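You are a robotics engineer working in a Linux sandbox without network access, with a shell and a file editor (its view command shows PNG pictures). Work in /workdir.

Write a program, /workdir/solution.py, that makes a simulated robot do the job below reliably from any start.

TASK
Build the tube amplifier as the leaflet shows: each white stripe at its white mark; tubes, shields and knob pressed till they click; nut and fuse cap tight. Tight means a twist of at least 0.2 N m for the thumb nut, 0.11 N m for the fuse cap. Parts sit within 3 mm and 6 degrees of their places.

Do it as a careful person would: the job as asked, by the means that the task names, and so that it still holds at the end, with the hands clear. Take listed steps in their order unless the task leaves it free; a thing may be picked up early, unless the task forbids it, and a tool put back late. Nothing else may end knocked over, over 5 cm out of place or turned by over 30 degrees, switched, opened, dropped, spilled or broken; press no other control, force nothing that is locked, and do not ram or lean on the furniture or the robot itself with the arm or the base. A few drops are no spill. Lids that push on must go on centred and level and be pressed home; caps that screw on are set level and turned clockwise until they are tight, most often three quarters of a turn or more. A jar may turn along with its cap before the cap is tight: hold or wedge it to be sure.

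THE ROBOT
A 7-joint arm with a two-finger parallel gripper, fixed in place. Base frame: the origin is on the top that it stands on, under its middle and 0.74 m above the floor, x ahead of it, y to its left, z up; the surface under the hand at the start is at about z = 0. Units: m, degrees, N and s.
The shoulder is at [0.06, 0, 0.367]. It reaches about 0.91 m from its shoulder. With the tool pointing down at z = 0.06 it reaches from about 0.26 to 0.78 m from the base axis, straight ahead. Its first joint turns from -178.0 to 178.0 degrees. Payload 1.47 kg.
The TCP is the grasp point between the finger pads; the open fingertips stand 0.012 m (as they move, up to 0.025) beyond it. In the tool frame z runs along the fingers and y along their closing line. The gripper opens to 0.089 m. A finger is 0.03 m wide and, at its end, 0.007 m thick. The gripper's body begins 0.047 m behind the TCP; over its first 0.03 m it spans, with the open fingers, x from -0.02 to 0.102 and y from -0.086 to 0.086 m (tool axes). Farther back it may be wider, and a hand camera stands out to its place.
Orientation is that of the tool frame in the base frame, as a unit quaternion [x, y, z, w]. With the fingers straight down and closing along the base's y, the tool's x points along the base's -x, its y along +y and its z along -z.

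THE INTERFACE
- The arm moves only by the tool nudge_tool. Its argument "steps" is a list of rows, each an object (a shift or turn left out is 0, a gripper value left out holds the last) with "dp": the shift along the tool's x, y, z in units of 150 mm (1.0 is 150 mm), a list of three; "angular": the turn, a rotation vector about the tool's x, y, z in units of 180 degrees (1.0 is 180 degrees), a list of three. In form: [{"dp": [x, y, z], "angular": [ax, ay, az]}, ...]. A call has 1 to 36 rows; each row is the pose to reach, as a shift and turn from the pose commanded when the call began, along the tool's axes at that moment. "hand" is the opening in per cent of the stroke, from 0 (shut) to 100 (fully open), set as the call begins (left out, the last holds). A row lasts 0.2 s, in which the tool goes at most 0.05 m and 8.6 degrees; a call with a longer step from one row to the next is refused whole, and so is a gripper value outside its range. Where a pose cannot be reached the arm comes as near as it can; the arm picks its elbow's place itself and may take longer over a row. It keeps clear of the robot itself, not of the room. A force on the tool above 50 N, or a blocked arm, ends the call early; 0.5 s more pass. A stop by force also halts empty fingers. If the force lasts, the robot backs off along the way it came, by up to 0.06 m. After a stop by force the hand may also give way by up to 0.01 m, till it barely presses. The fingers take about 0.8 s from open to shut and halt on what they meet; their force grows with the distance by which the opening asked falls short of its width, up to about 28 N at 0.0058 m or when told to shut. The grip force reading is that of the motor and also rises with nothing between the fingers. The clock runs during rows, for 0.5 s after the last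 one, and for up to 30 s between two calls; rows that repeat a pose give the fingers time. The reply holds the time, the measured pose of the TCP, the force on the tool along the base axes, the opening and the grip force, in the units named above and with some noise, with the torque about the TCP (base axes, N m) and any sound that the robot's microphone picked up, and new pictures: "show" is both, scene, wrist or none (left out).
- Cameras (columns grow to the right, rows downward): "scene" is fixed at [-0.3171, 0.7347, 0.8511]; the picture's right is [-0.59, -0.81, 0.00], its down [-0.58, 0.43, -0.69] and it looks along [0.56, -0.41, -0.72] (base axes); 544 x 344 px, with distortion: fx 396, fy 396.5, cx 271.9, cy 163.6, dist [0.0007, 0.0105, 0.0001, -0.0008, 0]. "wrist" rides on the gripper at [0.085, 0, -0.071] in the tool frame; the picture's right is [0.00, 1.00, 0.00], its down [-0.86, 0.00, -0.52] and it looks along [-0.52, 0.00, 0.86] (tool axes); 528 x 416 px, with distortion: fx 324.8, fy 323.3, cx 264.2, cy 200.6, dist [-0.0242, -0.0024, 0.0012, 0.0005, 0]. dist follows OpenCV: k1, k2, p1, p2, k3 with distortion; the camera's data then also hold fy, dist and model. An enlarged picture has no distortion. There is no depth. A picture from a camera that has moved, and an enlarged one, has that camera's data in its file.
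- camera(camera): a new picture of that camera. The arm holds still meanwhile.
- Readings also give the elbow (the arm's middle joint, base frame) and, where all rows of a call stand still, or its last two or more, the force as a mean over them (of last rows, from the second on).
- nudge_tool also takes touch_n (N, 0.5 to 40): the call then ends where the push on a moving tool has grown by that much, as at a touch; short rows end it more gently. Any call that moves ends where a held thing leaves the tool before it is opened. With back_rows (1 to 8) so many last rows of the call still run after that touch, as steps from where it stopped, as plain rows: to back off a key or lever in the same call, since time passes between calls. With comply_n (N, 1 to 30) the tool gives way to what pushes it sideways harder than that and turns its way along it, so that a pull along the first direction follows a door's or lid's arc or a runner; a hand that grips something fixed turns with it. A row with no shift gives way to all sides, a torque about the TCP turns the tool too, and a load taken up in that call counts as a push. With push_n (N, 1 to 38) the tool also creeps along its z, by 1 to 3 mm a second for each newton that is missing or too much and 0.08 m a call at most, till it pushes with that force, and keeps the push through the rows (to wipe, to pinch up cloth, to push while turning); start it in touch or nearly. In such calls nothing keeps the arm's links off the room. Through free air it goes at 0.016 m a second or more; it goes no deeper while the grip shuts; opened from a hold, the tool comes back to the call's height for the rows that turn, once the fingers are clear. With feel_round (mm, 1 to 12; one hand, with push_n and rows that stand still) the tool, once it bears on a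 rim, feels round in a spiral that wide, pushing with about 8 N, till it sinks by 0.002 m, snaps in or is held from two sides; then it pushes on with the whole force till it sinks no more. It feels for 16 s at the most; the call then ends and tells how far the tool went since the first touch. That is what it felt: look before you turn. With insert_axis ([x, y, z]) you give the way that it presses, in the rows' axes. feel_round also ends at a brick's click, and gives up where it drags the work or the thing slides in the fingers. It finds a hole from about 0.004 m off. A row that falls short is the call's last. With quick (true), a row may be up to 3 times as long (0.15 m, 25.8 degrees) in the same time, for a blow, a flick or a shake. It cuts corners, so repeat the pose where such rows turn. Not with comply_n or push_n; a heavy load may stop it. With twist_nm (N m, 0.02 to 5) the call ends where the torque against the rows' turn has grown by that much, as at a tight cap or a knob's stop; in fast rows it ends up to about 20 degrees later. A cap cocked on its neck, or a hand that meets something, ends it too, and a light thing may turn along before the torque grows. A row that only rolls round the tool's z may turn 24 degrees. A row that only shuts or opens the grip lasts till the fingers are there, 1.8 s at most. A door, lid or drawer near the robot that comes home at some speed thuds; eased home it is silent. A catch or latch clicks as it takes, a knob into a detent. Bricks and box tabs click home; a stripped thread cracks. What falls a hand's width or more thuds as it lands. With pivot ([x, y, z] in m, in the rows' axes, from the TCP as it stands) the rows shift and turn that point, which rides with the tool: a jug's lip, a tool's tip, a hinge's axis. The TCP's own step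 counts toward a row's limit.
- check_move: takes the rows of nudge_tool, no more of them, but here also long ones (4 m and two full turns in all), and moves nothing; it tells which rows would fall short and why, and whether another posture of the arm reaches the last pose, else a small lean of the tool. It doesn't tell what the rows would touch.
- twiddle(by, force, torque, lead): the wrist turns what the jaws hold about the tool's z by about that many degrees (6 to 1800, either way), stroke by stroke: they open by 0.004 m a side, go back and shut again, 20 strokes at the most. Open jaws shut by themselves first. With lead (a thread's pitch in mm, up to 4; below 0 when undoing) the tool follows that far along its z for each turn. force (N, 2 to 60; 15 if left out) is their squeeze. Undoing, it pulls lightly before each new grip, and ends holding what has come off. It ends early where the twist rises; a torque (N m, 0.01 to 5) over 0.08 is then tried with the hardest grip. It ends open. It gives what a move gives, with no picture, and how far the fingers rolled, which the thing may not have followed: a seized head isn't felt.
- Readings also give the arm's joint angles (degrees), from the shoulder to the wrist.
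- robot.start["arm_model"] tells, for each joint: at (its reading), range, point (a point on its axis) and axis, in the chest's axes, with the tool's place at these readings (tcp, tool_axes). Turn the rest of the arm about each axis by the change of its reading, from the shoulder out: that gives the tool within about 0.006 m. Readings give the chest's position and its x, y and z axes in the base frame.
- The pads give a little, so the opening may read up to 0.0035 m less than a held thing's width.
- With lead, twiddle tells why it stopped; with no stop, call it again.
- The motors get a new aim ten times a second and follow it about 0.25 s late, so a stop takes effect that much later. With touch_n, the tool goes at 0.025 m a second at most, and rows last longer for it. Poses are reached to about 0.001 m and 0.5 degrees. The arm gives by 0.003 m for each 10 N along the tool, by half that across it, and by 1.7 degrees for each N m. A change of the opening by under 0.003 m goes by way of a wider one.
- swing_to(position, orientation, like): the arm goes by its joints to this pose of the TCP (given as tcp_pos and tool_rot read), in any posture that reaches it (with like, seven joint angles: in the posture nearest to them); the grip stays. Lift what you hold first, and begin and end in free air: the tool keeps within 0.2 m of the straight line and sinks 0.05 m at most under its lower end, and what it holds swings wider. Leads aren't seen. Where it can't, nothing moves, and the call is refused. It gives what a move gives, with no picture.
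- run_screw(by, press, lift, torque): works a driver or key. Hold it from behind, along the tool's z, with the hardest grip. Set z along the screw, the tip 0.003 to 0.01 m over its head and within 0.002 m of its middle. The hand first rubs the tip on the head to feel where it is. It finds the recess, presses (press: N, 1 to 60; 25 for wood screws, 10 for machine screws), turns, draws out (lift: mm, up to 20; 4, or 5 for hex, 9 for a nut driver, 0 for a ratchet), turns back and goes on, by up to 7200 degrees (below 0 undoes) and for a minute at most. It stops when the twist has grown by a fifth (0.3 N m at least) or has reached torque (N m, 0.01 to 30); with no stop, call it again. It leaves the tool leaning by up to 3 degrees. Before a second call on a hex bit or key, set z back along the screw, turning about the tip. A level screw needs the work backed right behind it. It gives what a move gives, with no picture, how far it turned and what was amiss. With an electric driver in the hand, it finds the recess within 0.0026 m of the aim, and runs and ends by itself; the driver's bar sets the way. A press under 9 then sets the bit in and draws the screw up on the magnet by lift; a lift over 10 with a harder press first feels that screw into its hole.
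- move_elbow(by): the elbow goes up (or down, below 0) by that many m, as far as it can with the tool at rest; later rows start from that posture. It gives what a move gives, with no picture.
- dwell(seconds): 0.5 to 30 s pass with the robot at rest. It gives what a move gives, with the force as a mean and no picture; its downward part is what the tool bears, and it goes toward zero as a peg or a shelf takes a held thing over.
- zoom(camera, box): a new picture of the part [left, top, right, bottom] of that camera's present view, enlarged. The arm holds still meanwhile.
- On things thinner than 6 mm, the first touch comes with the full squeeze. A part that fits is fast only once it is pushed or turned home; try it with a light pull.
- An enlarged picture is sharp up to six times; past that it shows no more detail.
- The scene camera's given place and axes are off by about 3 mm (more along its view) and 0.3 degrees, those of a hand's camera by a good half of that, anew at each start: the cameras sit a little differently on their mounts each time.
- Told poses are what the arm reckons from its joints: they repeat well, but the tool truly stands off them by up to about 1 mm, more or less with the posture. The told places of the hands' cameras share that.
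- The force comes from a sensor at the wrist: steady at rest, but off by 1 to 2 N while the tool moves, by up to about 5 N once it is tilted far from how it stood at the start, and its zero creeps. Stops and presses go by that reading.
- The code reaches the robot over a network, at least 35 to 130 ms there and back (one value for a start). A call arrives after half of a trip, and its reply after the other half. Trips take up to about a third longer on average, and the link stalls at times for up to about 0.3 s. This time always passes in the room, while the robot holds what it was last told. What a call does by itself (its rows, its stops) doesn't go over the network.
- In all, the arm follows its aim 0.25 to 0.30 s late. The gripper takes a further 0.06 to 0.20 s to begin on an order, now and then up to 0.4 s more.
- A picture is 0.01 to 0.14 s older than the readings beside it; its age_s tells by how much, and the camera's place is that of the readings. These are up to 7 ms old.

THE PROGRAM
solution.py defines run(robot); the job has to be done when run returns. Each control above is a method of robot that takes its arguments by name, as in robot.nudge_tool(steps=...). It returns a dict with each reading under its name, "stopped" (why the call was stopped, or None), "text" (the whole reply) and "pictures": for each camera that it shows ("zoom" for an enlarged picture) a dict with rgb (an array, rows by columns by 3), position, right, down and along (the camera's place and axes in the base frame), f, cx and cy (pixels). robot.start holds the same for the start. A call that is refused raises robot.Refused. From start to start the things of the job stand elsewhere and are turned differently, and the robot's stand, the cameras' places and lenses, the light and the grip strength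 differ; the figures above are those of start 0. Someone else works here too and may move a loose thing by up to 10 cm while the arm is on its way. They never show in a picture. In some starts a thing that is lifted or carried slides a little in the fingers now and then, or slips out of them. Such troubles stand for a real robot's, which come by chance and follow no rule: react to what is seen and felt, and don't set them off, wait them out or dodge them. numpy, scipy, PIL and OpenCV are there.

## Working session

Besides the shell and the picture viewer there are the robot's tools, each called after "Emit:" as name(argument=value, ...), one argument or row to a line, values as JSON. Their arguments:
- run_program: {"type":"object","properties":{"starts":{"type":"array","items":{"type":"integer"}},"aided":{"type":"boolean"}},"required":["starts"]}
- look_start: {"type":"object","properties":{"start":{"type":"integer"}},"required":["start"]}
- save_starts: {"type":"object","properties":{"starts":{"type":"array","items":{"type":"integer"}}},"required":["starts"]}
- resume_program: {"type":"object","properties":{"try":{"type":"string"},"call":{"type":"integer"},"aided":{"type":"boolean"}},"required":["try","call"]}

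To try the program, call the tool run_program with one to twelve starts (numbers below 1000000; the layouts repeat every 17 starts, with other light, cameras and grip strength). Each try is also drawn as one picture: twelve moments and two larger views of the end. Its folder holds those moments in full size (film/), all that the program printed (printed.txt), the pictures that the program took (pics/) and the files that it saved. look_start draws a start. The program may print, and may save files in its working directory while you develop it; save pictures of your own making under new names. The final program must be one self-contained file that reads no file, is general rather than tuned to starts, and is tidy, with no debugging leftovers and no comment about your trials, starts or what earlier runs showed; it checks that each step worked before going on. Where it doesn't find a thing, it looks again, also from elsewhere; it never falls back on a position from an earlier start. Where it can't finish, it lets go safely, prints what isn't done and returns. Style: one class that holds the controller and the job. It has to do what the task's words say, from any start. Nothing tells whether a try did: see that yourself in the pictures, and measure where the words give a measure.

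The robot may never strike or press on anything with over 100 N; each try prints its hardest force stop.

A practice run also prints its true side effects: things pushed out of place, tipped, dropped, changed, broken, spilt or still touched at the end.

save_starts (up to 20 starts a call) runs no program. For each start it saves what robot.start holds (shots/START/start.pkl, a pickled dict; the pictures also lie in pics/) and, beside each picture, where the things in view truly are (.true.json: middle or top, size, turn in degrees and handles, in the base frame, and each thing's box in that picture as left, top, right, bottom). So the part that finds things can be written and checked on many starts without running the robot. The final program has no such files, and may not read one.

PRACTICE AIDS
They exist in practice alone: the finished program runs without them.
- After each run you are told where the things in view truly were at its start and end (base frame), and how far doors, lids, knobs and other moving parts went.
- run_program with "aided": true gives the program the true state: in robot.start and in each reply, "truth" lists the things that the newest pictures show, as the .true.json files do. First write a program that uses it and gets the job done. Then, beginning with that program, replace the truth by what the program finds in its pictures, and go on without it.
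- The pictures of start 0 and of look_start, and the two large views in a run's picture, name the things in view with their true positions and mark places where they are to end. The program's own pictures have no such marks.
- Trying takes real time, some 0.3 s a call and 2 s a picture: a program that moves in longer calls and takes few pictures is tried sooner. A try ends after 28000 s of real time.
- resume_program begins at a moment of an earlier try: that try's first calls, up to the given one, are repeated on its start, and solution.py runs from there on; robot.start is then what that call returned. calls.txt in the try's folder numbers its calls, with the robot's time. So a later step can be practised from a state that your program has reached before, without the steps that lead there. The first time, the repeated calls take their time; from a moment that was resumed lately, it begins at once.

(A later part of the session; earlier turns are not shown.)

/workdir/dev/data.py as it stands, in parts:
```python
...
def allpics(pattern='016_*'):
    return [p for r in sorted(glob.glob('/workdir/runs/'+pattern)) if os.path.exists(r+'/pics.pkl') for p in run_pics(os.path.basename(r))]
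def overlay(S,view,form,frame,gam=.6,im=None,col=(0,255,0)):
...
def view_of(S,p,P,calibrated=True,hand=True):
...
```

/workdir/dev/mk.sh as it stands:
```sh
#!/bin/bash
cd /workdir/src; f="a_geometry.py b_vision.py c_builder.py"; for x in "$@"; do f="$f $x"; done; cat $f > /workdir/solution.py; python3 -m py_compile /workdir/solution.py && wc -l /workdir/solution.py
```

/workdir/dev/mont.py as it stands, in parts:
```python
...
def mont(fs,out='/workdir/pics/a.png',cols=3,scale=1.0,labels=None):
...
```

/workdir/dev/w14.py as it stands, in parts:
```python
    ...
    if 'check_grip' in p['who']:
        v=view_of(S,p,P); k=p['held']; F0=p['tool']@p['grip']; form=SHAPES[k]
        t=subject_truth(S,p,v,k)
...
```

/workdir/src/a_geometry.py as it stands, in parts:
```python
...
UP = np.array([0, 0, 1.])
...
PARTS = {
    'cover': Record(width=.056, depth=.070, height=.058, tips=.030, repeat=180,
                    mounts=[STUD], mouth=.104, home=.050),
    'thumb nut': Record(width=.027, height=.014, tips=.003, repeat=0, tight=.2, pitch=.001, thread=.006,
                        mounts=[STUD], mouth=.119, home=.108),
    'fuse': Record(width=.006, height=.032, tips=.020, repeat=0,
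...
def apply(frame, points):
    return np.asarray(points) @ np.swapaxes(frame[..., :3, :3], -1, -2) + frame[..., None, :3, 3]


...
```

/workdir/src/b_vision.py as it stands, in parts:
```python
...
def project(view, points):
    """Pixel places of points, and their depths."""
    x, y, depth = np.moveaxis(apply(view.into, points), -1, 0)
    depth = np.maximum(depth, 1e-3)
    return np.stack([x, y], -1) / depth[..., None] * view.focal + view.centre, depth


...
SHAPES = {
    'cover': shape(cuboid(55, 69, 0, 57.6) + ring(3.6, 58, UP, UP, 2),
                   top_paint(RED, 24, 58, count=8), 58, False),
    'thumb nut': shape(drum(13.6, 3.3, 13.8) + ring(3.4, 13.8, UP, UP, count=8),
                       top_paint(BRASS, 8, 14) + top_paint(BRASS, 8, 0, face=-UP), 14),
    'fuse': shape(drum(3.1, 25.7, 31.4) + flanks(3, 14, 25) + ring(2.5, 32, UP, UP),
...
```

View /workdir/start0/pics/000_scene.png

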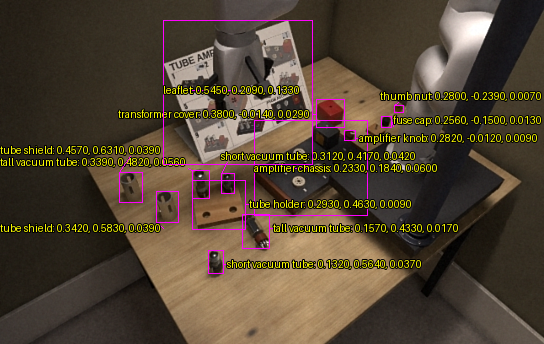

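```bash
cd /workdir && cat dev/mont.py dev/res.py | head -80; cat dev/w5.py; ls runs/016_start37; grep -n "heard\|stop\|height\|=====" runs/016_start37/log.txt | cut -c1-260 | head -70
```

```text
import cv2,glob,sys,numpy as np,os
GAM=float(os.environ.get("G",1))
def mont(fs,out='/workdir/pics/a.png',cols=3,scale=1.0,labels=None):
    ims=[cv2.imread(f) if isinstance(f,str) else np.ascontiguousarray(f) for f in fs]
    H=max(i.shape[0] for i in ims);W=max(i.shape[1] for i in ims)
    o=[]
    for k,(f,i) in enumerate(zip(fs,ims)):
        i=cv2.copyMakeBorder(i,0,H-i.shape[0],0,W-i.shape[1],0)
        if GAM!=1: i=(255*(i/255.)**GAM).astype(np.uint8)
        if scale!=1: i=cv2.resize(i,None,fx=scale,fy=scale,interpolation=cv2.INTER_AREA)
        t=labels[k] if labels else (os.path.basename(f)[:-4] if isinstance(f,str) else '')
        cv2.putText(i,str(t),(3,14),0,0.45,(0,255,255),1); o.append(i)
    while len(o)%cols:o.append(o[0]*0)
    cv2.imwrite(out,np.vstack([np.hstack(o[i:i+cols]) for i in range(0,len(o),cols)]))
if __name__=='__main__':
    run=glob.glob('/workdir/runs/%s*'%sys.argv[1])[0]
    ids=[]
    for t in sys.argv[2].split(','):
        if '-' in t: a,b=t.split('-'); ids+=range(int(a),int(b)+1)
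        else: ids.append(int(t))
    fs=[f for i in ids for f in sorted(glob.glob(run+'/pics/%03d_*.png'%i))]
    mont(fs,cols=int(sys.argv[3]) if len(sys.argv)>3 else 3,scale=float(sys.argv[4]) if len(sys.argv)>4 else 1)
"""res.py RUN CALL snippet.py [extra src...]: build solution.py that restores the state of the last picture at or before CALL and runs the snippet's exp(b)."""
import sys,pickle,glob,base64,subprocess,zlib
run=glob.glob('/workdir/runs/%s*'%sys.argv[1])[0]; call=int(sys.argv[2])
P=[p for p in pickle.load(open(run+'/pics.pkl','rb')) if p['n']<=call][-1]
wrist=[p for p in pickle.load(open(run+'/pics.pkl','rb')) if p['camera']=='wrist' and 'dist' in p['pic']][0]['pic']
blob=base64.b64encode(zlib.compress(pickle.dumps(dict(state=P['state'],held=P['held'],grip=P['grip'],subject=P['subject'],lens=wrist,tool=P['tool'])))).decode()
subprocess.run(['/workdir/dev/mk.sh']+(sys.argv[4:] or ['y_aided.py'])+['z_log.py'])
open('/workdir/solution.py','a').write('''
def restore(b):
    import base64,zlib
    d=pickle.loads(zlib.decompress(base64.b64decode(%r)))
    for k,v in pickle.loads(d['state']).items(): setattr(b,k,v)
    b.lens=make_view({**d['lens'],'rgb':np.zeros((416,528,3))}); b.subject=d['subject']
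    if d['held']:
        b.held=[p for p in b.loose if p.kind==d['held']][0]; b.grip=d['grip']
'''%blob+open(sys.argv[3]).read()+'''
def _build(b):
    restore(b); exp(b)
globals().get('Dev',AmplifierBuilder).build=_build
''')
print(P['n'],P['who'],P['held'])
import sys; sys.path[:0]=['/workdir','/workdir/dev']
from data import *; from solution import *; import collections
R={**pickle.load(open('dev/x/cand_019.pkl','rb')),**pickle.load(open('dev/x/cand_020.pkl','rb'))}
G=collections.defaultdict(lambda:[[],[],[]])
for (run,k,ly),c in R.items():
    for r in c:
        if r.good: G[k,ly][0].append((*r.scores,run[-2:]))
        elif not r.near: G[k,ly][1].append((*r.scores,run[-2:]))
        elif r.near!=k: G[k,ly][2].append((*r.scores,run[-2:]+r.near[:5]))
w=lambda e:e[0]+.3*e[1]
for k,(a,b,c) in G.items():
    f=lambda L:' '.join('(%.2f %.2f %s)'%e for e in L)
    print(k,len(a),'median %.2f'%np.median([w(e) for e in a]),'\n   true ',f(sorted(a,key=w)[:4]),'\n   free ',f(sorted(b,key=w)[::-1][:4]),'\n   other',f(sorted(c,key=w)[::-1][:4]))
calls.txt
film
film.png
log.txt
pics
pics.pkl
printed.txt
solution.py
45:===== cover [ 0.13  -0.333  0.   ] upright
69:62 fit/insert 16 {'touch_n': 4} t80 p 216.2 -185.6 155.0 F 0.1 0.1 -0.8 Mz -0.02 o56.1 q -61 -19 12 167 7 40 -4 ["stopped in row 4: the force on the tool changed by as much as was asked; the commanded pose now lies on the row's line, as far along as the too
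70:height cover 51.5 False
72:height cover -1.9 False
77:===== thumb nut [ 0.406 -0.16   0.   ] upright
101:88 fit/insert 11 {'touch_n': 4} t129 p 216.9 -187.0 149.9 F 0.2 -0.4 0.3 Mz -0.01 o27.6 q -39 -18 -12 167 -8 38 -2 ["stopped in row 6: the force on the tool changed by as much as was asked; the commanded pose now lies on the row's line, as far along as the
102:height thumb nut 11.2 False
165:139 fit/screw 22 {'quick': True, 'twist_nm': 0.24} t244 p 219.1 -183.3 139.0 F -0.4 -0.6 0.3 Mz -0.1 o27.3 q -26 -20 -24 171 -30 32 -50 ['stopped in row 5: the torque grew by the amount asked; the commanded pose is now the measured one']
170:143 fit/screw 22 {'quick': True, 'twist_nm': 0.24} t248 p 217.0 -184.3 139.8 F 1.0 -2.3 0.3 Mz -0.05 o27.6 q -25 -23 -28 174 -38 30 -71 ['stopped in row 2: the torque grew by the amount asked; the commanded pose is now the measured one']
175:147 fit/screw 22 {'quick': True, 'twist_nm': 0.24} t255 p 216.0 -184.2 138.5 F -0.6 -1.1 0.2 Mz -0.02 o27.6 q -28 -17 -22 169 -20 35 -23 ['stopped in row 8: the torque grew by the amount asked; the commanded pose is now the measured one']
180:151 fit/screw 22 {'quick': True, 'twist_nm': 0.24} t260 p 217.0 -184.4 139.6 F -0.2 -1.8 0.1 Mz -0.04 o27.6 q -25 -22 -28 173 -37 30 -69 ['stopped in row 2: the torque grew by the amount asked; the commanded pose is now the measured one']
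185:155 fit/screw 22 {'quick': True, 'twist_nm': 0.24} t264 p 217.0 -184.3 139.5 F -0.4 -1.3 0.2 Mz -0.07 o27.6 q -25 -22 -28 173 -37 30 -69 ['stopped in row 2: the torque grew by the amount asked; the commanded pose is now the measured one']
190:159 fit/screw 22 {'quick': True, 'twist_nm': 0.24} t268 p 217.0 -184.1 139.3 F 1.1 -0.1 -0.1 Mz 0.09 o27.3 q -25 -22 -28 174 -38 30 -70 ['stopped in row 2: the torque grew by the amount asked; the commanded pose is now the measured one']
195:163 fit/screw 22 {'quick': True, 'twist_nm': 0.24} t272 p 217.1 -184.0 139.2 F -0.3 -1.1 0.0 Mz -0.04 o27.3 q -25 -22 -28 174 -38 30 -70 ['stopped in row 2: the torque grew by the amount asked; the commanded pose is now the measured one']
200:167 fit/screw 22 {'quick': True, 'twist_nm': 0.24} t276 p 217.1 -183.9 139.0 F -0.2 -1.2 0.0 Mz -0.03 o27.3 q -25 -22 -27 174 -38 30 -69 ['stopped in row 2: the torque grew by the amount asked; the commanded pose is now the measured one']
205:171 fit/screw 22 {'quick': True, 'twist_nm': 0.24} t281 p 217.3 -183.9 140.0 F 0.1 -1.6 0.1 Mz -0.04 o27.3 q -25 -23 -28 174 -38 30 -70 ['stopped in row 2: the torque grew by the amount asked; the commanded pose is now the measured one']
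210:175 fit/screw 22 {'quick': True, 'twist_nm': 0.24} t288 p 217.2 -184.4 137.9 F 1.0 -0.9 0.2 Mz -0.04 o27.6 q -31 -15 -21 168 -11 35 -1 ['stopped in row 12: the torque grew by the amount asked; the commanded pose is now the measured one']
215:179 fit/screw 22 {'quick': True, 'twist_nm': 0.24} t293 p 216.7 -184.3 139.2 F -0.5 -1.1 0.4 Mz -0.02 o27.3 q -25 -22 -28 174 -37 30 -69 ['stopped in row 2: the torque grew by the amount asked; the commanded pose is now the measured one']
220:183 fit/screw 22 {'quick': True, 'twist_nm': 0.24} t297 p 216.7 -184.2 139.0 F 0.5 -1.3 0.1 Mz -0.05 o27.3 q -25 -22 -28 174 -38 30 -69 ['stopped in row 2: the torque grew by the amount asked; the commanded pose is now the measured one']
225:187 fit/screw 22 {'quick': True, 'twist_nm': 0.24} t301 p 216.8 -184.1 138.9 F 0.0 -1.3 0.0 Mz -0.03 o27.3 q -25 -22 -28 174 -38 30 -69 ['stopped in row 2: the torque grew by the amount asked; the commanded pose is now the measured one']
230:191 fit/screw 22 {'quick': True, 'twist_nm': 0.24} t306 p 216.1 -184.3 137.9 F -0.1 -0.2 0.2 Mz -0.08 o27.6 q -26 -18 -24 171 -28 33 -43 ['stopped in row 6: the torque grew by the amount asked; the commanded pose is now the measured one']
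235:195 fit/screw 22 {'quick': True, 'twist_nm': 0.24} t311 p 215.7 -184.6 138.4 F -0.8 -1.0 0.1 Mz 0.0 o27.6 q -26 -19 -24 171 -27 33 -44 ['stopped in row 6: the torque grew by the amount asked; the commanded pose is now the measured one']
240:199 fit/screw 22 {'quick': True, 'twist_nm': 0.24} t315 p 216.6 -184.6 138.2 F -1.9 -1.8 0.0 Mz -0.02 o27.6 q -25 -21 -28 173 -37 30 -68 ['stopped in row 2: the torque grew by the amount asked; the commanded pose is now the measured one']
250:207 fit/screw 22 {'quick': True, 'twist_nm': 0.24} t332 p 216.3 -184.7 138.7 F 0.0 -0.5 0.1 Mz 0.0 o27.3 q -25 -22 -28 174 -38 30 -69 ['stopped in row 2: the torque grew by the amount asked; the commanded pose is now the measured one']
260:215 fit/screw 22 {'quick': True, 'twist_nm': 0.24} t350 p 216.3 -184.7 138.6 F -0.1 -2.5 -0.1 Mz 0.07 o27.3 q -25 -22 -27 174 -38 30 -68 ['stopped in row 2: the torque grew by the amount asked; the commanded pose is now the measured one']
265:219 fit/screw 22 {'quick': True, 'twist_nm': 0.24} t354 p 216.4 -184.6 139.2 F 0.1 -1.5 0.0 Mz -0.03 o27.3 q -25 -22 -28 173 -37 30 -68 ['stopped in row 2: the torque grew by the amount asked; the commanded pose is now the measured one']
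270:223 fit/screw 22 {'quick': True, 'twist_nm': 0.24} t358 p 216.3 -184.5 138.9 F 0.1 -1.5 0.0 Mz -0.02 o27.3 q -25 -22 -28 174 -37 30 -68 ['stopped in row 2: the torque grew by the amount asked; the commanded pose is now the measured one']
275:227 fit/screw 22 {'quick': True, 'twist_nm': 0.24} t362 p 216.2 -184.4 138.8 F -0.4 -0.6 0.3 Mz -0.05 o27.3 q -25 -22 -27 174 -37 30 -67 ['stopped in row 2: the torque grew by the amount asked; the commanded pose is now the measured one']
280:231 fit/screw 22 {'quick': True, 'twist_nm': 0.24} t366 p 216.4 -184.1 138.7 F -0.5 -1.1 0.5 Mz -0.05 o27.3 q -25 -22 -27 174 -37 30 -67 ['stopped in row 2: the torque grew by the amount asked; the commanded pose is now the measured one']
285:235 fit/screw 22 {'quick': True, 'twist_nm': 0.24} t370 p 216.3 -184.4 138.4 F -1.3 -0.5 1.3 Mz 0.01 o27.3 q -25 -22 -27 174 -38 30 -67 ['stopped in row 2: the torque grew by the amount asked; the commanded pose is now the measured one']
290:239 fit/screw 22 {'quick': True, 'twist_nm': 0.24} t374 p 216.3 -184.3 139.1 F 0.3 -2.2 -0.1 Mz 0.01 o27.3 q -25 -22 -28 173 -36 30 -68 ['stopped in row 2: the torque grew by the amount asked; the commanded pose is now the measured one']
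295:243 fit/screw 22 {'quick': True, 'twist_nm': 0.24} t378 p 216.1 -184.5 139.0 F -1.3 -2.0 1.2 Mz -0.03 o27.3 q -25 -22 -27 174 -38 30 -67 ['stopped in row 2: the torque grew by the amount asked; the commanded pose is now the measured one']
300:247 fit/screw 22 {'quick': True, 'twist_nm': 0.24} t382 p 215.5 -185.3 138.9 F -0.4 -0.8 0.1 Mz -0.04 o27.3 q -25 -22 -28 173 -37 30 -68 ['stopped in row 2: the torque grew by the amount asked; the commanded pose is now the measured one']
305:251 fit/screw 22 {'quick': True, 'twist_nm': 0.24} t387 p 215.5 -185.1 138.7 F -0.3 -1.2 0.1 Mz -0.02 o27.3 q -25 -22 -28 173 -37 30 -67 ['stopped in row 2: the torque grew by the amount asked; the commanded pose is now the measured one']
310:255 fit/screw 22 {'quick': True, 'twist_nm': 0.24} t392 p 215.7 -184.7 138.5 F -1.5 -1.0 0.1 Mz 0.01 o27.3 q -25 -22 -27 173 -37 30 -67 ['stopped in row 3: the torque grew by the amount asked; the commanded pose is now the measured one']
315:259 fit/screw 22 {'quick': True, 'twist_nm': 0.24} t397 p 215.8 -184.5 138.7 F -0.1 -2.0 0.1 Mz -0.02 o27.3 q -25 -22 -27 173 -37 30 -67 ['stopped in row 2: the torque grew by the amount asked; the commanded pose is now the measured one']
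320:263 fit/screw 22 {'quick': True, 'twist_nm': 0.24} t401 p 215.9 -184.5 138.7 F -0.5 -0.9 0.4 Mz -0.09 o27.3 q -25 -22 -28 173 -36 30 -67 ['stopped in row 3: the torque grew by the amount asked; the commanded pose is now the measured one']
325:267 fit/screw 22 {'quick': True, 'twist_nm': 0.24} t406 p 215.1 -185.3 138.3 F -0.7 -0.6 0.1 Mz -0.03 o27.3 q -25 -22 -28 173 -36 30 -67 ['stopped in row 3: the torque grew by the amount asked; the commanded pose is now the measured one']
330:271 fit/screw 22 {'quick': True, 'twist_nm': 0.24} t410 p 215.4 -185.0 139.0 F -0.2 -2.0 0.0 Mz 0.0 o27.3 q -25 -22 -27 173 -36 31 -66 ['stopped in row 3: the torque grew by the amount asked; the commanded pose is now the measured one']
335:275 fit/screw 22 {'quick': True, 'twist_nm': 0.24} t414 p 215.1 -185.3 138.5 F -0.5 -0.6 0.0 Mz -0.01 o27.3 q -25 -22 -28 173 -37 30 -67 ['stopped in row 2: the torque grew by the amount asked; the commanded pose is now the measured one']
340:279 fit/screw 22 {'quick': True, 'twist_nm': 0.24} t418 p 214.6 -185.7 138.4 F -0.4 -1.7 0.2 Mz -0.03 o27.3 q -25 -22 -28 173 -37 30 -67 ['stopped in row 2: the torque grew by the amount asked; the commanded pose is now the measured one']
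345:283 fit/screw 22 {'quick': True, 'twist_nm': 0.24} t422 p 215.2 -185.2 139.0 F -0.3 -0.8 0.1 Mz -0.08 o27.3 q -25 -22 -28 173 -37 30 -67 ['stopped in row 3: the torque grew by the amount asked; the commanded pose is now the measured one']
350:287 fit/screw 22 {'quick': True, 'twist_nm': 0.24} t426 p 215.1 -184.9 138.8 F -0.5 -1.9 -0.1 Mz -0.05 o27.3 q -25 -22 -27 173 -37 30 -66 ['stopped in row 3: the torque grew by the amount asked; the commanded pose is now the measured one']
355:291 fit/screw 22 {'quick': True, 'twist_nm': 0.24} t430 p 215.0 -184.9 138.6 F -0.8 -0.8 0.2 Mz -0.02 o27.3 q -25 -22 -27 173 -37 30 -66 ['stopped in row 3: the torque grew by the amount asked; the commanded pose is now the measured one']
360:295 fit/screw 22 {'quick': True, 'twist_nm': 0.24} t435 p 215.0 -184.9 138.5 F -0.1 -0.8 0.0 Mz -0.03 o27.3 q -25 -22 -28 173 -37 30 -66 ['stopped in row 3: the torque grew by the amount asked; the commanded pose is now the measured one']
365:299 fit/screw 22 {'quick': True, 'twist_nm': 0.24} t439 p 214.8 -185.0 138.9 F -0.2 -1.6 0.0 Mz -0.07 o27.3 q -25 -22 -28 173 -37 30 -66 ['stopped in row 3: the torque grew by the amount asked; the commanded pose is now the measured one']
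370:303 fit/screw 22 {'quick': True, 'twist_nm': 0.24} t443 p 214.7 -185.3 138.8 F -0.6 -0.4 0.4 Mz -0.01 o27.3 q -25 -22 -28 173 -37 30 -66 ['stopped in row 3: the torque grew by the amount asked; the commanded pose is now the measured one']
375:307 fit/screw 22 {'quick': True, 'twist_nm': 0.24} t448 p 214.7 -185.3 138.4 F -0.8 0.2 0.4 Mz 0.06 o27.3 q -25 -22 -28 173 -37 30 -67 ['stopped in row 3: the torque grew by the amount asked; the commanded pose is now the measured one']
380:311 fit/screw 22 {'quick': True, 'twist_nm': 0.24} t452 p 214.9 -185.0 138.5 F -0.5 -0.9 0.7 Mz -0.06 o27.3 q -25 -22 -28 174 -37 30 -66 ['stopped in row 3: the torque grew by the amount asked; the commanded pose is now the measured one']
385:315 fit/screw 22 {'quick': True, 'twist_nm': 0.24} t456 p 214.9 -185.0 138.5 F -1.2 -0.8 0.8 Mz -0.03 o27.3 q -25 -22 -28 173 -37 30 -67 ['stopped in row 3: the torque grew by the amount asked; the commanded pose is now the measured one']
390:319 fit/screw 22 {'quick': True, 'twist_nm': 0.24} t460 p 214.2 -185.8 138.2 F -0.1 -0.1 0.0 Mz -0.02 o27.3 q -25 -22 -28 173 -37 30 -67 ['stopped in row 3: the torque grew by the amount asked; the commanded pose is now the measured one']
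395:323 fit/screw 22 {'quick': True, 'twist_nm': 0.24} t464 p 214.6 -185.5 138.6 F -0.3 -1.7 0.2 Mz -0.04 o27.3 q -25 -22 -28 173 -37 30 -66 ['stopped in row 3: the torque grew by the amount asked; the commanded pose is now the measured one']
400:327 fit/screw 22 {'quick': True, 'twist_nm': 0.24} t469 p 214.0 -185.6 139.3 F -0.3 -1.9 -0.1 Mz -0.01 o27.3 q -25 -22 -28 173 -37 31 -66 ['stopped in row 3: the torque grew by the amount asked; the commanded pose is now the measured one']
405:331 fit/screw 22 {'quick': True, 'twist_nm': 0.24} t473 p 214.5 -185.4 138.6 F -0.5 0.0 0.1 Mz 0.04 o27.3 q -25 -22 -27 173 -36 31 -65 ['stopped in row 3: the torque grew by the amount asked; the commanded pose is now the measured one']
410:335 fit/screw 22 {'quick': True, 'twist_nm': 0.24} t477 p 214.0 -185.5 138.3 F -0.6 -1.0 0.1 Mz -0.04 o27.3 q -25 -22 -28 173 -37 30 -66 ['stopped in row 3: the torque grew by the amount asked; the commanded pose is now the measured one']
415:339 fit/screw 22 {'quick': True, 'twist_nm': 0.24} t481 p 214.0 -185.5 138.8 F -0.9 -1.1 0.1 Mz -0.04 o27.3 q -25 -22 -28 173 -37 31 -66 ['stopped in row 3: the torque grew by the amount asked; the commanded pose is now the measured one']
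420:343 fit/screw 22 {'quick': True, 'twist_nm': 0.24} t485 p 214.0 -185.2 138.4 F -0.6 -0.8 0.0 Mz -0.03 o27.3 q -26 -22 -28 174 -37 30 -66 ['stopped in row 3: the torque grew by the amount asked; the commanded pose is now the measured one']
425:347 fit/screw 22 {'quick': True, 'twist_nm': 0.24} t490 p 214.1 -185.4 138.6 F -1.2 -0.1 0.2 Mz 0.01 o27.3 q -25 -22 -28 173 -37 30 -66 ['stopped in row 3: the torque grew by the amount asked; the commanded pose is now the measured one']
430:351 fit/screw 22 {'quick': True, 'twist_nm': 0.24} t494 p 214.3 -185.2 138.7 F -0.3 -0.3 0.1 Mz -0.05 o27.3 q -25 -22 -28 173 -36 31 -66 ['stopped in row 3: the torque grew by the amount asked; the commanded pose is now the measured one']
435:355 fit/screw 22 {'quick': True, 'twist_nm': 0.24} t498 p 214.2 -185.2 138.5 F -0.5 -1.0 0.0 Mz 0.06 o27.3 q -25 -22 -28 173 -37 30 -66 ['stopped in row 3: the torque grew by the amount asked; the commanded pose is now the measured one']
440:359 fit/screw 22 {'quick': True, 'twist_nm': 0.24} t502 p 214.0 -185.5 138.2 F -0.1 -0.4 0.1 Mz -0.06 o27.3 q -25 -22 -28 173 -37 30 -66 ['stopped in row 3: the torque grew by the amount asked; the commanded pose is now the measured one']
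445:363 fit/screw 22 {'quick': True, 'twist_nm': 0.24} t506 p 213.9 -185.5 138.6 F -0.1 -2.0 0.0 Mz -0.07 o27.3 q -25 -22 -28 173 -37 30 -65 ['stopped in row 3: the torque grew by the amount asked; the commanded pose is now the measured one']
450:367 fit/screw 22 {'quick': True, 'twist_nm': 0.24} t510 p 214.2 -185.0 138.6 F -1.3 0.2 0.7 Mz 0.0 o27.3 q -25 -22 -27 173 -37 30 -65 ['stopped in row 3: the torque grew by the amount asked; the commanded pose is now the measured one']
455:371 fit/screw 22 {'quick': True, 'twist_nm': 0.24} t514 p 213.5 -185.5 138.0 F -0.4 0.1 0.0 Mz -0.05 o27.3 q -25 -22 -28 173 -37 30 -66 ['stopped in row 3: the torque grew by the amount asked; the commanded pose is now the measured one']
460:375 fit/screw 22 {'quick': True, 'twist_nm': 0.24} t518 p 213.8 -185.2 138.9 F -0.7 -1.0 0.0 Mz -0.06 o27.3 q -25 -22 -28 173 -37 31 -66 ['stopped in row 3: the torque grew by the amount asked; the commanded pose is now the measured one']
465:379 fit/screw 22 {'quick': True, 'twist_nm': 0.24} t522 p 213.8 -185.1 138.8 F -1.3 -0.9 0.5 Mz 0.04 o27.3 q -25 -22 -28 173 -37 31 -66 ['stopped in row 3: the torque grew by the amount asked; the commanded pose is now the measured one']
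470:383 fit/screw 22 {'quick': True, 'twist_nm': 0.24} t527 p 213.4 -185.5 138.6 F -0.3 -0.6 -0.1 Mz 0.08 o27.3 q -25 -22 -28 173 -36 31 -65 ['stopped in row 3: the torque grew by the amount asked; the commanded pose is now the measured one']
475:387 fit/screw 22 {'quick': True, 'twist_nm': 0.24} t531 p 213.1 -185.9 138.9 F -0.6 -0.8 0.0 Mz 0.0 o27.3 q -25 -22 -28 173 -36 31 -65 ['stopped in row 3: the torque grew by the amount asked; the commanded pose is now the measured one']
480:391 fit/screw 22 {'quick': True, 'twist_nm': 0.24} t535 p 213.1 -185.4 138.4 F -0.7 -0.6 0.0 Mz -0.04 o27.3 q -25 -22 -28 173 -36 30 -66 ['stopped in row 3: the torque grew by the amount asked; the commanded pose is now the measured one']
485:395 fit/screw 22 {'quick': True, 'twist_nm': 0.24} t539 p 213.0 -185.5 138.4 F -0.2 -1.1 -0.1 Mz 0.03 o27.3 q -25 -22 -28 173 -37 31 -66 ['stopped in row 3: the torque grew by the amount asked; the commanded pose is now the measured one']
```

```bash
cd /workdir && cat dev/w13.py; dev/mk.sh y_aided.py; sed -i 's/v=view_of(S,p,P); k=p/v=view_of(S,p,P,hand=False); k=p/' dev/w14.py; export OMP_NUM_THREADS=1; time python3 dev/w14.py | cut -c1-150
```

```text
import sys; sys.path[:0]=['/workdir','/workdir/dev']
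from data import *; import mont; from solution import *; import solution as S
from w11 import groups
np.set_printoptions(precision=2,suppress=True,linewidth=200)
k=sys.argv[1]; P=[p for p in allpics('019*')+allpics('020*') if p['subject']==k or 'inspect' not in p['who']]
I=[]; out=[]
for run,part,V in groups(P):
    ly=not is_upright(part.frame); F0=part.frame
    if ly:
        h=heading(F0[:3,2]); c=middle(part); st=[]
        for hh in (h,h+180):
            f=turn('z',hh)@resting_frames(k,1)[0]; st.append(moved(f,(c-apply(f,[PARTS[k].height/2*UP])[0])*[1,1,0]))
        F,sc=refine(SHAPES[k],np.array(st),V,[.002,.002,0,0,0,2],(.002,.001)); F0=F[sc[0].argmax()]
    F,sc=refine(SHAPES[k],F0[None],V,[.001,.001,.001,1,1,1],(.001,.0005,.0004,.0003)); F=F[0]
    print(run[-2:],'lying' if ly else 'up z0 %.0f'%(part.frame[2,3]*1000),'foot z %.1f top z %.1f'%tuple(apply(F,[[0,0,0],PARTS[k].height*UP])[:,2]*1000),'tilt %.1f'%np.degrees(np.arccos(F[2,2])),sc[:,0])
    for v in V: v.maps={}
    if sc[0,0]>.2 and (not ly or len(I)%2): I.append((ly,F,V))
    elif ly: I.append((2,F,[]))
    if ly and k[0]=='s': out+=[overlay(S,v,SHAPES[k],F) for v in V]
if out: mont.mont(out,cols=3)
def scan(name,f,vals):
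    for ly in (0,1):
        s=[np.mean([match(shape(f(v),top_paint(GREY,4,4),31),F[None],V,.0003)[0,0] for l,F,V in I if l==ly]) for v in vals]
        print(name,'lying' if ly else 'up   ',vals[int(np.argmax(s))],np.array(s))
A=lambda c,w=1.5,st=.3: np.round(np.arange(c-w,c+w+.01,st),1).tolist()
g,pl,mi,ge={'tall tube':(17.9,10.1,(41,84.2),(12.7,97)),'short tube':(14.2,6,(41.3,57),(9.9,70))}[k]
scan('base r',lambda r:flanks(r,14,30),A(15.4)); scan('base lo',lambda z:ring(15.4,z,-UP),A(13.3)); scan('base hi',lambda z:ring(15.4,z),A(30.5))
scan('glass',lambda r:flanks(r,42,ge[1]-8),A(g)); scan('plate',lambda r:flanks(r,*mi),A(pl,4,.8))
for m in mi: scan('mica z',lambda z:ring(.855*g,z,UP,-UP),A(m)); scan('mica r',lambda r:ring(r,m,UP,-UP),A(.855*g))
scan('getter z',lambda z:ring(ge[0],z,UP,-UP),A(ge[1])); scan('getter r',lambda r:ring(r,ge[1],UP,-UP),A(ge[0]))
1452 /workdir/solution.py
cover
   32 tilt  0 | 0.45 xz [-0.1  0.6] pitch  0.5 spread 0.1 | fixed 0.45 [-0.3  0.3] | y 0.5 | truth [-0.6  0.5  0.2]
   37 tilt  8 | 0.50 xz [ 0.4 -0.4] pitch -0.1 spread 0.0 | fixed 0.50 [ 0.5 -0.5] | y 0.0 | truth [ 0.7  0.3 -0.5]
   38 tilt 16 | 0.48 xz [ 0.8 -0.6] pitch  0.5 spread 0.0 | fixed 0.48 [ 0.5 -0.4] | y -0.4 | truth [0.4 0.4 0.1]
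   39 tilt  0 | 0.47 xz [ 0.3 -0.2] pitch  0.1 spread 0.0 | fixed 0.47 [ 0.3 -0.3] | y 0.2 | truth [-0.1  0.4 -0.4]
   43 tilt  8 | 0.51 xz [0.1 3.3] pitch -1.0 spread 0.0 | fixed 0.49 [0.4 3. ] | y -0.4 | truth [0.4 0.5 3.4]
   43 tilt  8 | 0.42 xz [0.2 3. ] pitch  0.1 spread 0.1 | fixed 0.42 [0.  3.1] | y -0.5 | truth [-0.8  0.5  3.6]
   43 tilt  8 | 0.46 xz [0.4 0.2] pitch -0.0 spread 0.0 | fixed 0.46 [0.5 0.2] | y -0.3 | truth [-0.6  1.1  0.3]
   47 tilt  8 | 0.48 xz [ 0.9 -0.4] pitch -0.5 spread 0.1 | fixed 0.48 [ 1.2 -0.4] | y 0.0 | truth [0.6 0.2 0.2]
thumb nut
   32 tilt  0 | 0.55 xz [-1.   0.4] pitch -0.9 spread 0.1 | fixed 0.54 [-0.4  0. ] | y 0.3 | truth [ 0.2 -0.5  0.2]
   37 tilt  8 | 0.57 xz [-0.4 -0.4] pitch  0.2 spread 0.1 | fixed 0.57 [-0.6 -0.2] | y 0.1 | truth [-0.2  0.5  0.4]
   38 tilt 16 | 0.53 xz [0.4 0. ] pitch  0.3 spread 0.0 | fixed 0.53 [0.1 0.3] | y -0.3 | truth [ 0.5 -0.1 -0.5]
   39 tilt 25 | 0.48 xz [-1.8  0.9] pitch -0.0 spread 0.1 | fixed 0.48 [-1.7  0.9] | y 0.3 | truth [-0.3  0.1  0.1]
   43 tilt  0 | 0.54 xz [-2.1  2. ] pitch -2.3 spread 0.0 | fixed 0.53 [-0.6  0.8] | y -0.5 | truth [0.1 0.8 0.5]
   43 tilt  8 | 0.57 xz [-1.   1.1] pitch -0.9 spread 0.0 | fixed 0.57 [-0.4  0.6] | y -0.4 | truth [-0.3  0.1  0.2]
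   47 tilt  8 | 0.59 xz [ 1.1 -0.5] pitch -0.0 spread 0.0 | fixed 0.59 [ 1.1 -0.5] | y -0.1 | truth [ 1.  -0.3 -0.4]
fuse
   32 tilt  8 | 0.30 xz [-6.7  6.7] pitch  2.3 spread 9.7 | fixed 0.29 [-8.1  7.5] | y 0.2 | truth [-0.4  0.   0.3]
   37 tilt 25 | 0.30 xz [10.9 -7.4] pitch 20.7 spread 5.3 | fixed 0.15 [ 2.3 -3.2] | y 0.3 | truth [ 0.8  0.6 -0. ]
   38 tilt 25 | 0.20 xz [12.3 -8.5] pitch 18.9 spread 2.3 | fixed 0.13 [ 4.6 -4.5] | y -0.2 | truth [-0.1  0.1 -0.1]
   39 tilt 25 | 0.27 xz [11.2 -8. ] pitch 20.1 spread 11.8 | fixed 0.24 [3.4 8.7] | y 0.3 | truth [-0.2 -0.  -0.1]
   43 tilt 25 | 0.38 xz [-45.7  11. ] pitch -26.8 spread 59.7 | fixed 0.21 [6.9 5.8] | y -0.2 | truth [ 0.6  0.5 -0.6]
   47 tilt 25 | 0.26 xz [ 6.2 -1.4] pitch 19.1 spread 0.6 | fixed 0.16 [-0.4  1.2] | y -0.0 | truth [ 0.6 -0.6 -1.1]
fuse cap
   32 tilt  8 | 0.52 xz [ 0.8 -1.3] pitch -0.9 spread 0.1 | fixed 0.52 [ 1.3 -1.4] | y 0.5 | truth [ 0.7 -0.2 -0.4]
   37 tilt 25 | 0.34 xz [ 0.7 -1.9] pitch -1.2 spread 0.2 | fixed 0.34 [ 0.8 -1.5] | y 0.3 | truth [0.3 0.4 0.1]
   38 tilt 25 | 0.37 xz [ 1.3 -1.3] pitch -0.4 spread 0.3 | fixed 0.37 [ 1.3 -1.1] | y -0.3 | truth [-0.5 -0.1  0. ]
   39 tilt 16 | 0.43 xz [ 0.8 -1.7] pitch -0.7 spread 0.4 | fixed 0.44 [ 0.9 -1.5] | y 0.3 | truth [-0.   0.2  0.5]
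   43 tilt  8 | 0.52 xz [-0.4 -0.5] pitch -6.0 spread 4.4 | fixed 0.51 [ 0.8 -0.7] | y -0.3 | truth [-0.9  0.1 -0.1]
   43 tilt  0 | 0.48 xz [ 0.2 -1. ] pitch -5.6 spread 0.0 | fixed 0.46 [ 0.5 -0.3] | y -0.2 | truth [ 0.6  0.7 -0.9]
   43 tilt  0 | 0.50 xz [ 0.6 -0.9] pitch -5.4 spread 0.1 | fixed 0.49 [ 0.8 -0. ] | y -0.3 | truth [ 0.1 -0.  -0.5]
   43 tilt  0 | 0.49 xz [ 0.2 -0.7] pitch -5.5 spread 0.2 | fixed 0.47 [ 0.6 -0. ] | y -0.4 | truth [-0.2  0.8  0.1]
   43 tilt  0 | 0.49 xz [ 0.2 -0.9] pitch -5.5 spread 0.1 | fixed 0.47 [ 0.6 -0.2] | y -0.2 | truth [ 0.3 -0.1 -0. ]
knob
   32 tilt  8 | 0.43 xz [-2.2  0.6] pitch -6.0 spread 4.1 | fixed 0.42 [ 0.7 -2.1] | y 0.6 | truth [-1.   0.8 -0.5]
   37 tilt  0 | 0.48 xz [-0.2 -0.8] pitch -4.7 spread 0.0 | fixed 0.46 [ 0.5 -1.2] | y 0.2 | truth [-0.5  0.3  0.5]
   37 tilt  0 | 0.48 xz [ 0.8 -1.1] pitch -3.4 spread 0.6 | fixed 0.45 [ 1.3 -1.4] | y 0.1 | truth [-0.5  0.2 -0.3]
   37 tilt  0 | 0.48 xz [-0.2 -0.7] pitch -4.3 spread 0.0 | fixed 0.45 [ 0.5 -1.2] | y 0.2 | truth [-0.4 -0.  -0.3]
   37 tilt  0 | 0.45 xz [ 3.2 -2.9] pitch -3.4 spread 2.9 | fixed 0.42 [ 4.8 -4.1] | y 0.1 | truth [ 0.6 -0.1 -0.1]
   37 tilt  0 | 0.43 xz [ 0.2 -2. ] pitch -8.0 spread 4.7 | fixed 0.41 [ 7.  -6.9] | y 0.1 | truth [ 0.5 -0.7 -0.4]
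   37 tilt  0 | 0.44 xz [ 0.1 -1. ] pitch -5.0 spread 1.5 | fixed 0.42 [ 6.1 -5.5] | y -0.0 | truth [ 1.  -0.8  0.5]
   37 tilt  0 | 0.44 xz [ 1.  -2.4] pitch -7.0 spread 4.4 | fixed 0.41 [ 0.3 -1.6] | y 0.1 | truth [-0.1 -0.  -0.6]
   37 tilt  0 | 0.43 xz [-0.3 -1.8] pitch -4.9 spread 0.0 | fixed 0.41 [ 0.5 -2.3] | y 0.2 | truth [ 0.1  0.1 -1. ]
tall tube
   32 tilt 55 | 0.37 xz [5. 4.] pitch  4.1 spread 0.1 | fixed 0.26 [ 0.9 -1.5] | y 0.4 | truth [-0.9  0.3  1.5]
   32 tilt  8 | 0.37 xz [ 1.2 -2.1] pitch  0.3 spread 0.0 | fixed 0.37 [ 1.  -2.1] | y 0.4 | truth [-0.3  0.5  0. ]
   37 tilt  8 | 0.38 xz [ 1.4 -2. ] pitch  0.6 spread 0.1 | fixed 0.37 [ 1.1 -2.2] | y 0.1 | truth [-0.   0.2 -0.1]
   37 tilt 55 | 0.41 xz [3.  3.5] pitch -2.0 spread 0.1 | fixed 0.41 [3.8 1.2] | y 0.1 | truth [4.4 0.2 3.3]
   37 tilt  0 | 0.37 xz [ 1.9 -1.6] pitch  0.3 spread 0.1 | fixed 0.37 [ 1.7 -1.8] | y 0.0 | truth [ 1.   0.2 -0.4]
   38 tilt  8 | 0.37 xz [ 1.9 -1.5] pitch  0.3 spread 0.4 | fixed 0.37 [ 1.8 -1.7] | y -0.3 | truth [ 0.7 -0.2 -0.1]
   38 tilt  0 | 0.36 xz [ 2.2 -1.5] pitch  0.3 spread 0.0 | fixed 0.35 [ 2.1 -1.7] | y -0.3 | truth [0.9 0.3 0. ]
   39 tilt 90 | 0.40 xz [ 0.3 -1.2] pitch -0.1 spread 0.0 | fixed 0.40 [ 0.4 -1.3] | y 0.3 | truth [-1.   0.5 -0.6]
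   39 tilt 45 | 0.16 xz [-5.5 -0.9] pitch -12.5 spread 3.5 | fixed 0.25 [18.1 18.1] | y 1.0 | truth [ 0.  -0.5 -0.5]
short tube
   32 tilt 16 | 0.29 xz [ 0.1 -0.8] pitch -0.5 spread 0.0 | fixed 0.29 [ 0.  -0.5] | y 1.2 | truth [0.4 0.4 0. ]
   32 tilt 25 | 0.32 xz [ 0.1 -1.1] pitch -0.8 spread 0.1 | fixed 0.33 [ 0.4 -1.1] | y 0.4 | truth [ 0.2  0.4 -0.5]
   37 tilt 16 | 0.31 xz [-0.6  0.1] pitch  0.1 spread 0.0 | fixed 0.31 [-0.6  0.1] | y 0.2 | truth [-0.6  0.3  0.8]
   37 tilt  8 | 0.35 xz [-0.5  0. ] pitch  0.3 spread 0.0 | fixed 0.35 [-0.6 -0.1] | y 0.5 | truth [-0.8  0.6  0.7]
   38 tilt 25 | 0.35 xz [ 0.4 -0.5] pitch -0.7 spread 0.1 | fixed 0.36 [ 0.7 -0.4] | y -0.6 | truth [-0.4 -0.3 -0.3]
   38 tilt  8 | 0.33 xz [ 1.  -0.3] pitch -0.2 spread 0.0 | fixed 0.33 [ 1.1 -0.2] | y -0.2 | truth [-0.3  0.2  0.1]
   39 tilt 16 | 0.31 xz [-0.1 -0.4] pitch -0.6 spread 0.2 | fixed 0.31 [-0.1 -0. ] | y 0.4 | truth [ 0.2 -0.   0.4]
   39 tilt  8 | 0.31 xz [-0.2 -0.7] pitch -1.1 spread 0.1 | fixed 0.31 [-0.3  0.5] | y 0.7 | truth [ 0.2 -0.2  0.2]
   43 tilt 25 | 0.29 xz [ 0.6 -0. ] pitch -0.6 spread 0.0 | fixed 0.29 [0.9 0.1] | y -0.2 | truth [-0.1  0.   0.3]
shield
   32 tilt 16 | 0.53 xz [ 0.6 -1. ] pitch  0.2 spread 0.3 | fixed 0.52 [ 0.6 -1.4] | y 0.4 | truth [-0.1  0.5 -0.1]
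   32 tilt 16 | 0.48 xz [ 1.2 -0.5] pitch  0.2 spread 0.2 | fixed 0.48 [ 1.2 -0.7] | y 0.6 | truth [ 0.5 -0.4 -0.1]
   37 tilt 16 | 0.52 xz [ 0.7 -1.1] pitch -0.1 spread 0.0 | fixed 0.52 [ 0.7 -1. ] | y 0.1 | truth [ 0.5 -0.4  0.2]
   37 tilt  8 | 0.43 xz [ 0.6 -1.5] pitch -0.1 spread 0.1 | fixed 0.43 [ 0.7 -1.5] | y 0.0 | truth [-0.6  0.1 -0.5]
   38 tilt 16 | 0.56 xz [ 1.3 -1.1] pitch -0.1 spread 0.1 | fixed 0.56 [ 1.3 -1.1] | y -0.4 | truth [ 0.6 -0.  -0.4]
   38 tilt  8 | 0.45 xz [ 0.8 -0.7] pitch -0.1 spread 0.1 | fixed 0.45 [ 0.8 -0.6] | y -0.5 | truth [ 0.1  0.3 -0. ]
   39 tilt  0 | 0.34 xz [1.6 0.1] pitch  1.2 spread 1.4 | fixed 0.34 [-1.9  1.6] | y 0.2 | truth [-0.2 -0.9  0.2]
   39 tilt 16 | 0.52 xz [0.2 0.1] pitch  0.4 spread 0.1 | fixed 0.51 [ 0.3 -0.2] | y 0.2 | truth [ 0.4 -0.1  0.3]
   39 tilt  8 | 0.41 xz [ 0.2 -0.3] pitch -0.1 spread 0.1 | fixed 0.41 [ 0.3 -0.3] | y 0.3 | truth [ 0.  -0.3  0.5]
real	0m47.820s
user	0m46.504s
sys	0m0.877s
```

```bash
cd /workdir && cat > dev/w17.py <<'E'
import sys; sys.path[:0]=['/workdir','/workdir/dev']
from data import *; import mont; from solution import *; import solution as S, collections
P=allpics('016*'); out=[]; seen=set()
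for p in P:
    if 'check_grip' in p['who'] and p['held'] in('knob','fuse cap','fuse') and p['run'][-2:] in('32','37','43') and (p['held'],p['run']) not in seen:
        seen.add((p['held'],p['run']))
        v=view_of(S,p,P,hand=False); k=p['held']; F0=p['tool']@p['grip']
        im=overlay(S,v,SHAPES[k],F0,gam=.5); c=np.int32(project(v,apply(F0,[PARTS[k].height/2*UP]))[0][0]); 
        im=cv2.copyMakeBorder(im,150,150,150,150,0)[c[1]:c[1]+300,c[0]:c[0]+300]; out.append(im)
mont.mont(out,cols=3,scale=1.2)
E
python3 dev/w17.py; cat dev/w11.py | head -20
```

```text
import sys; sys.path[:0]=['/workdir','/workdir/dev']
from data import *; import mont; from solution import *; import solution as S, itertools, collections
np.set_printoptions(precision=2,suppress=True,linewidth=200)
P=allpics(sys.argv[1]); out=[]; rnd=np.random.default_rng(1); res=[]
def groups(P):
  Q=[p for p in P if 'inspect' in p['who']]; G=[]
  for p in Q:
    v=view_of(S,p,P); st=pickle.loads(p['state']); c=[t for t in st['loose'] if t.kind==p['subject']]
    part=min(c,key=lambda t:length(project(v,[middle(t)])[0][0]-v.size/2))
    v=mask_solids(v,STAND+chassis_solids(st['chassis'])+[solid_of(t) for t in st['loose'] if t is not part])
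    if G and G[-1][0]==p['run'] and G[-1][1].kind==part.kind and length(middle(G[-1][1])-middle(part))<.01: G[-1][2].append(v)
    else:
        if G: yield G.pop()
        G.append((p['run'],part,[v]))
  yield G.pop()
if __name__=='__main__':
  for run,part,V in groups(P):
    k=part.kind; ly=not is_upright(part.frame); F0=moved(part.frame,[*rnd.normal(size=2)*.0015,0])
    starts=np.array([F0,F0@shift(z=PARTS[k].height)@turn('x',180)]) if ly else F0[None]
    free=[.002,.002,0,0,0,2*(ly or k=='cover')]
```

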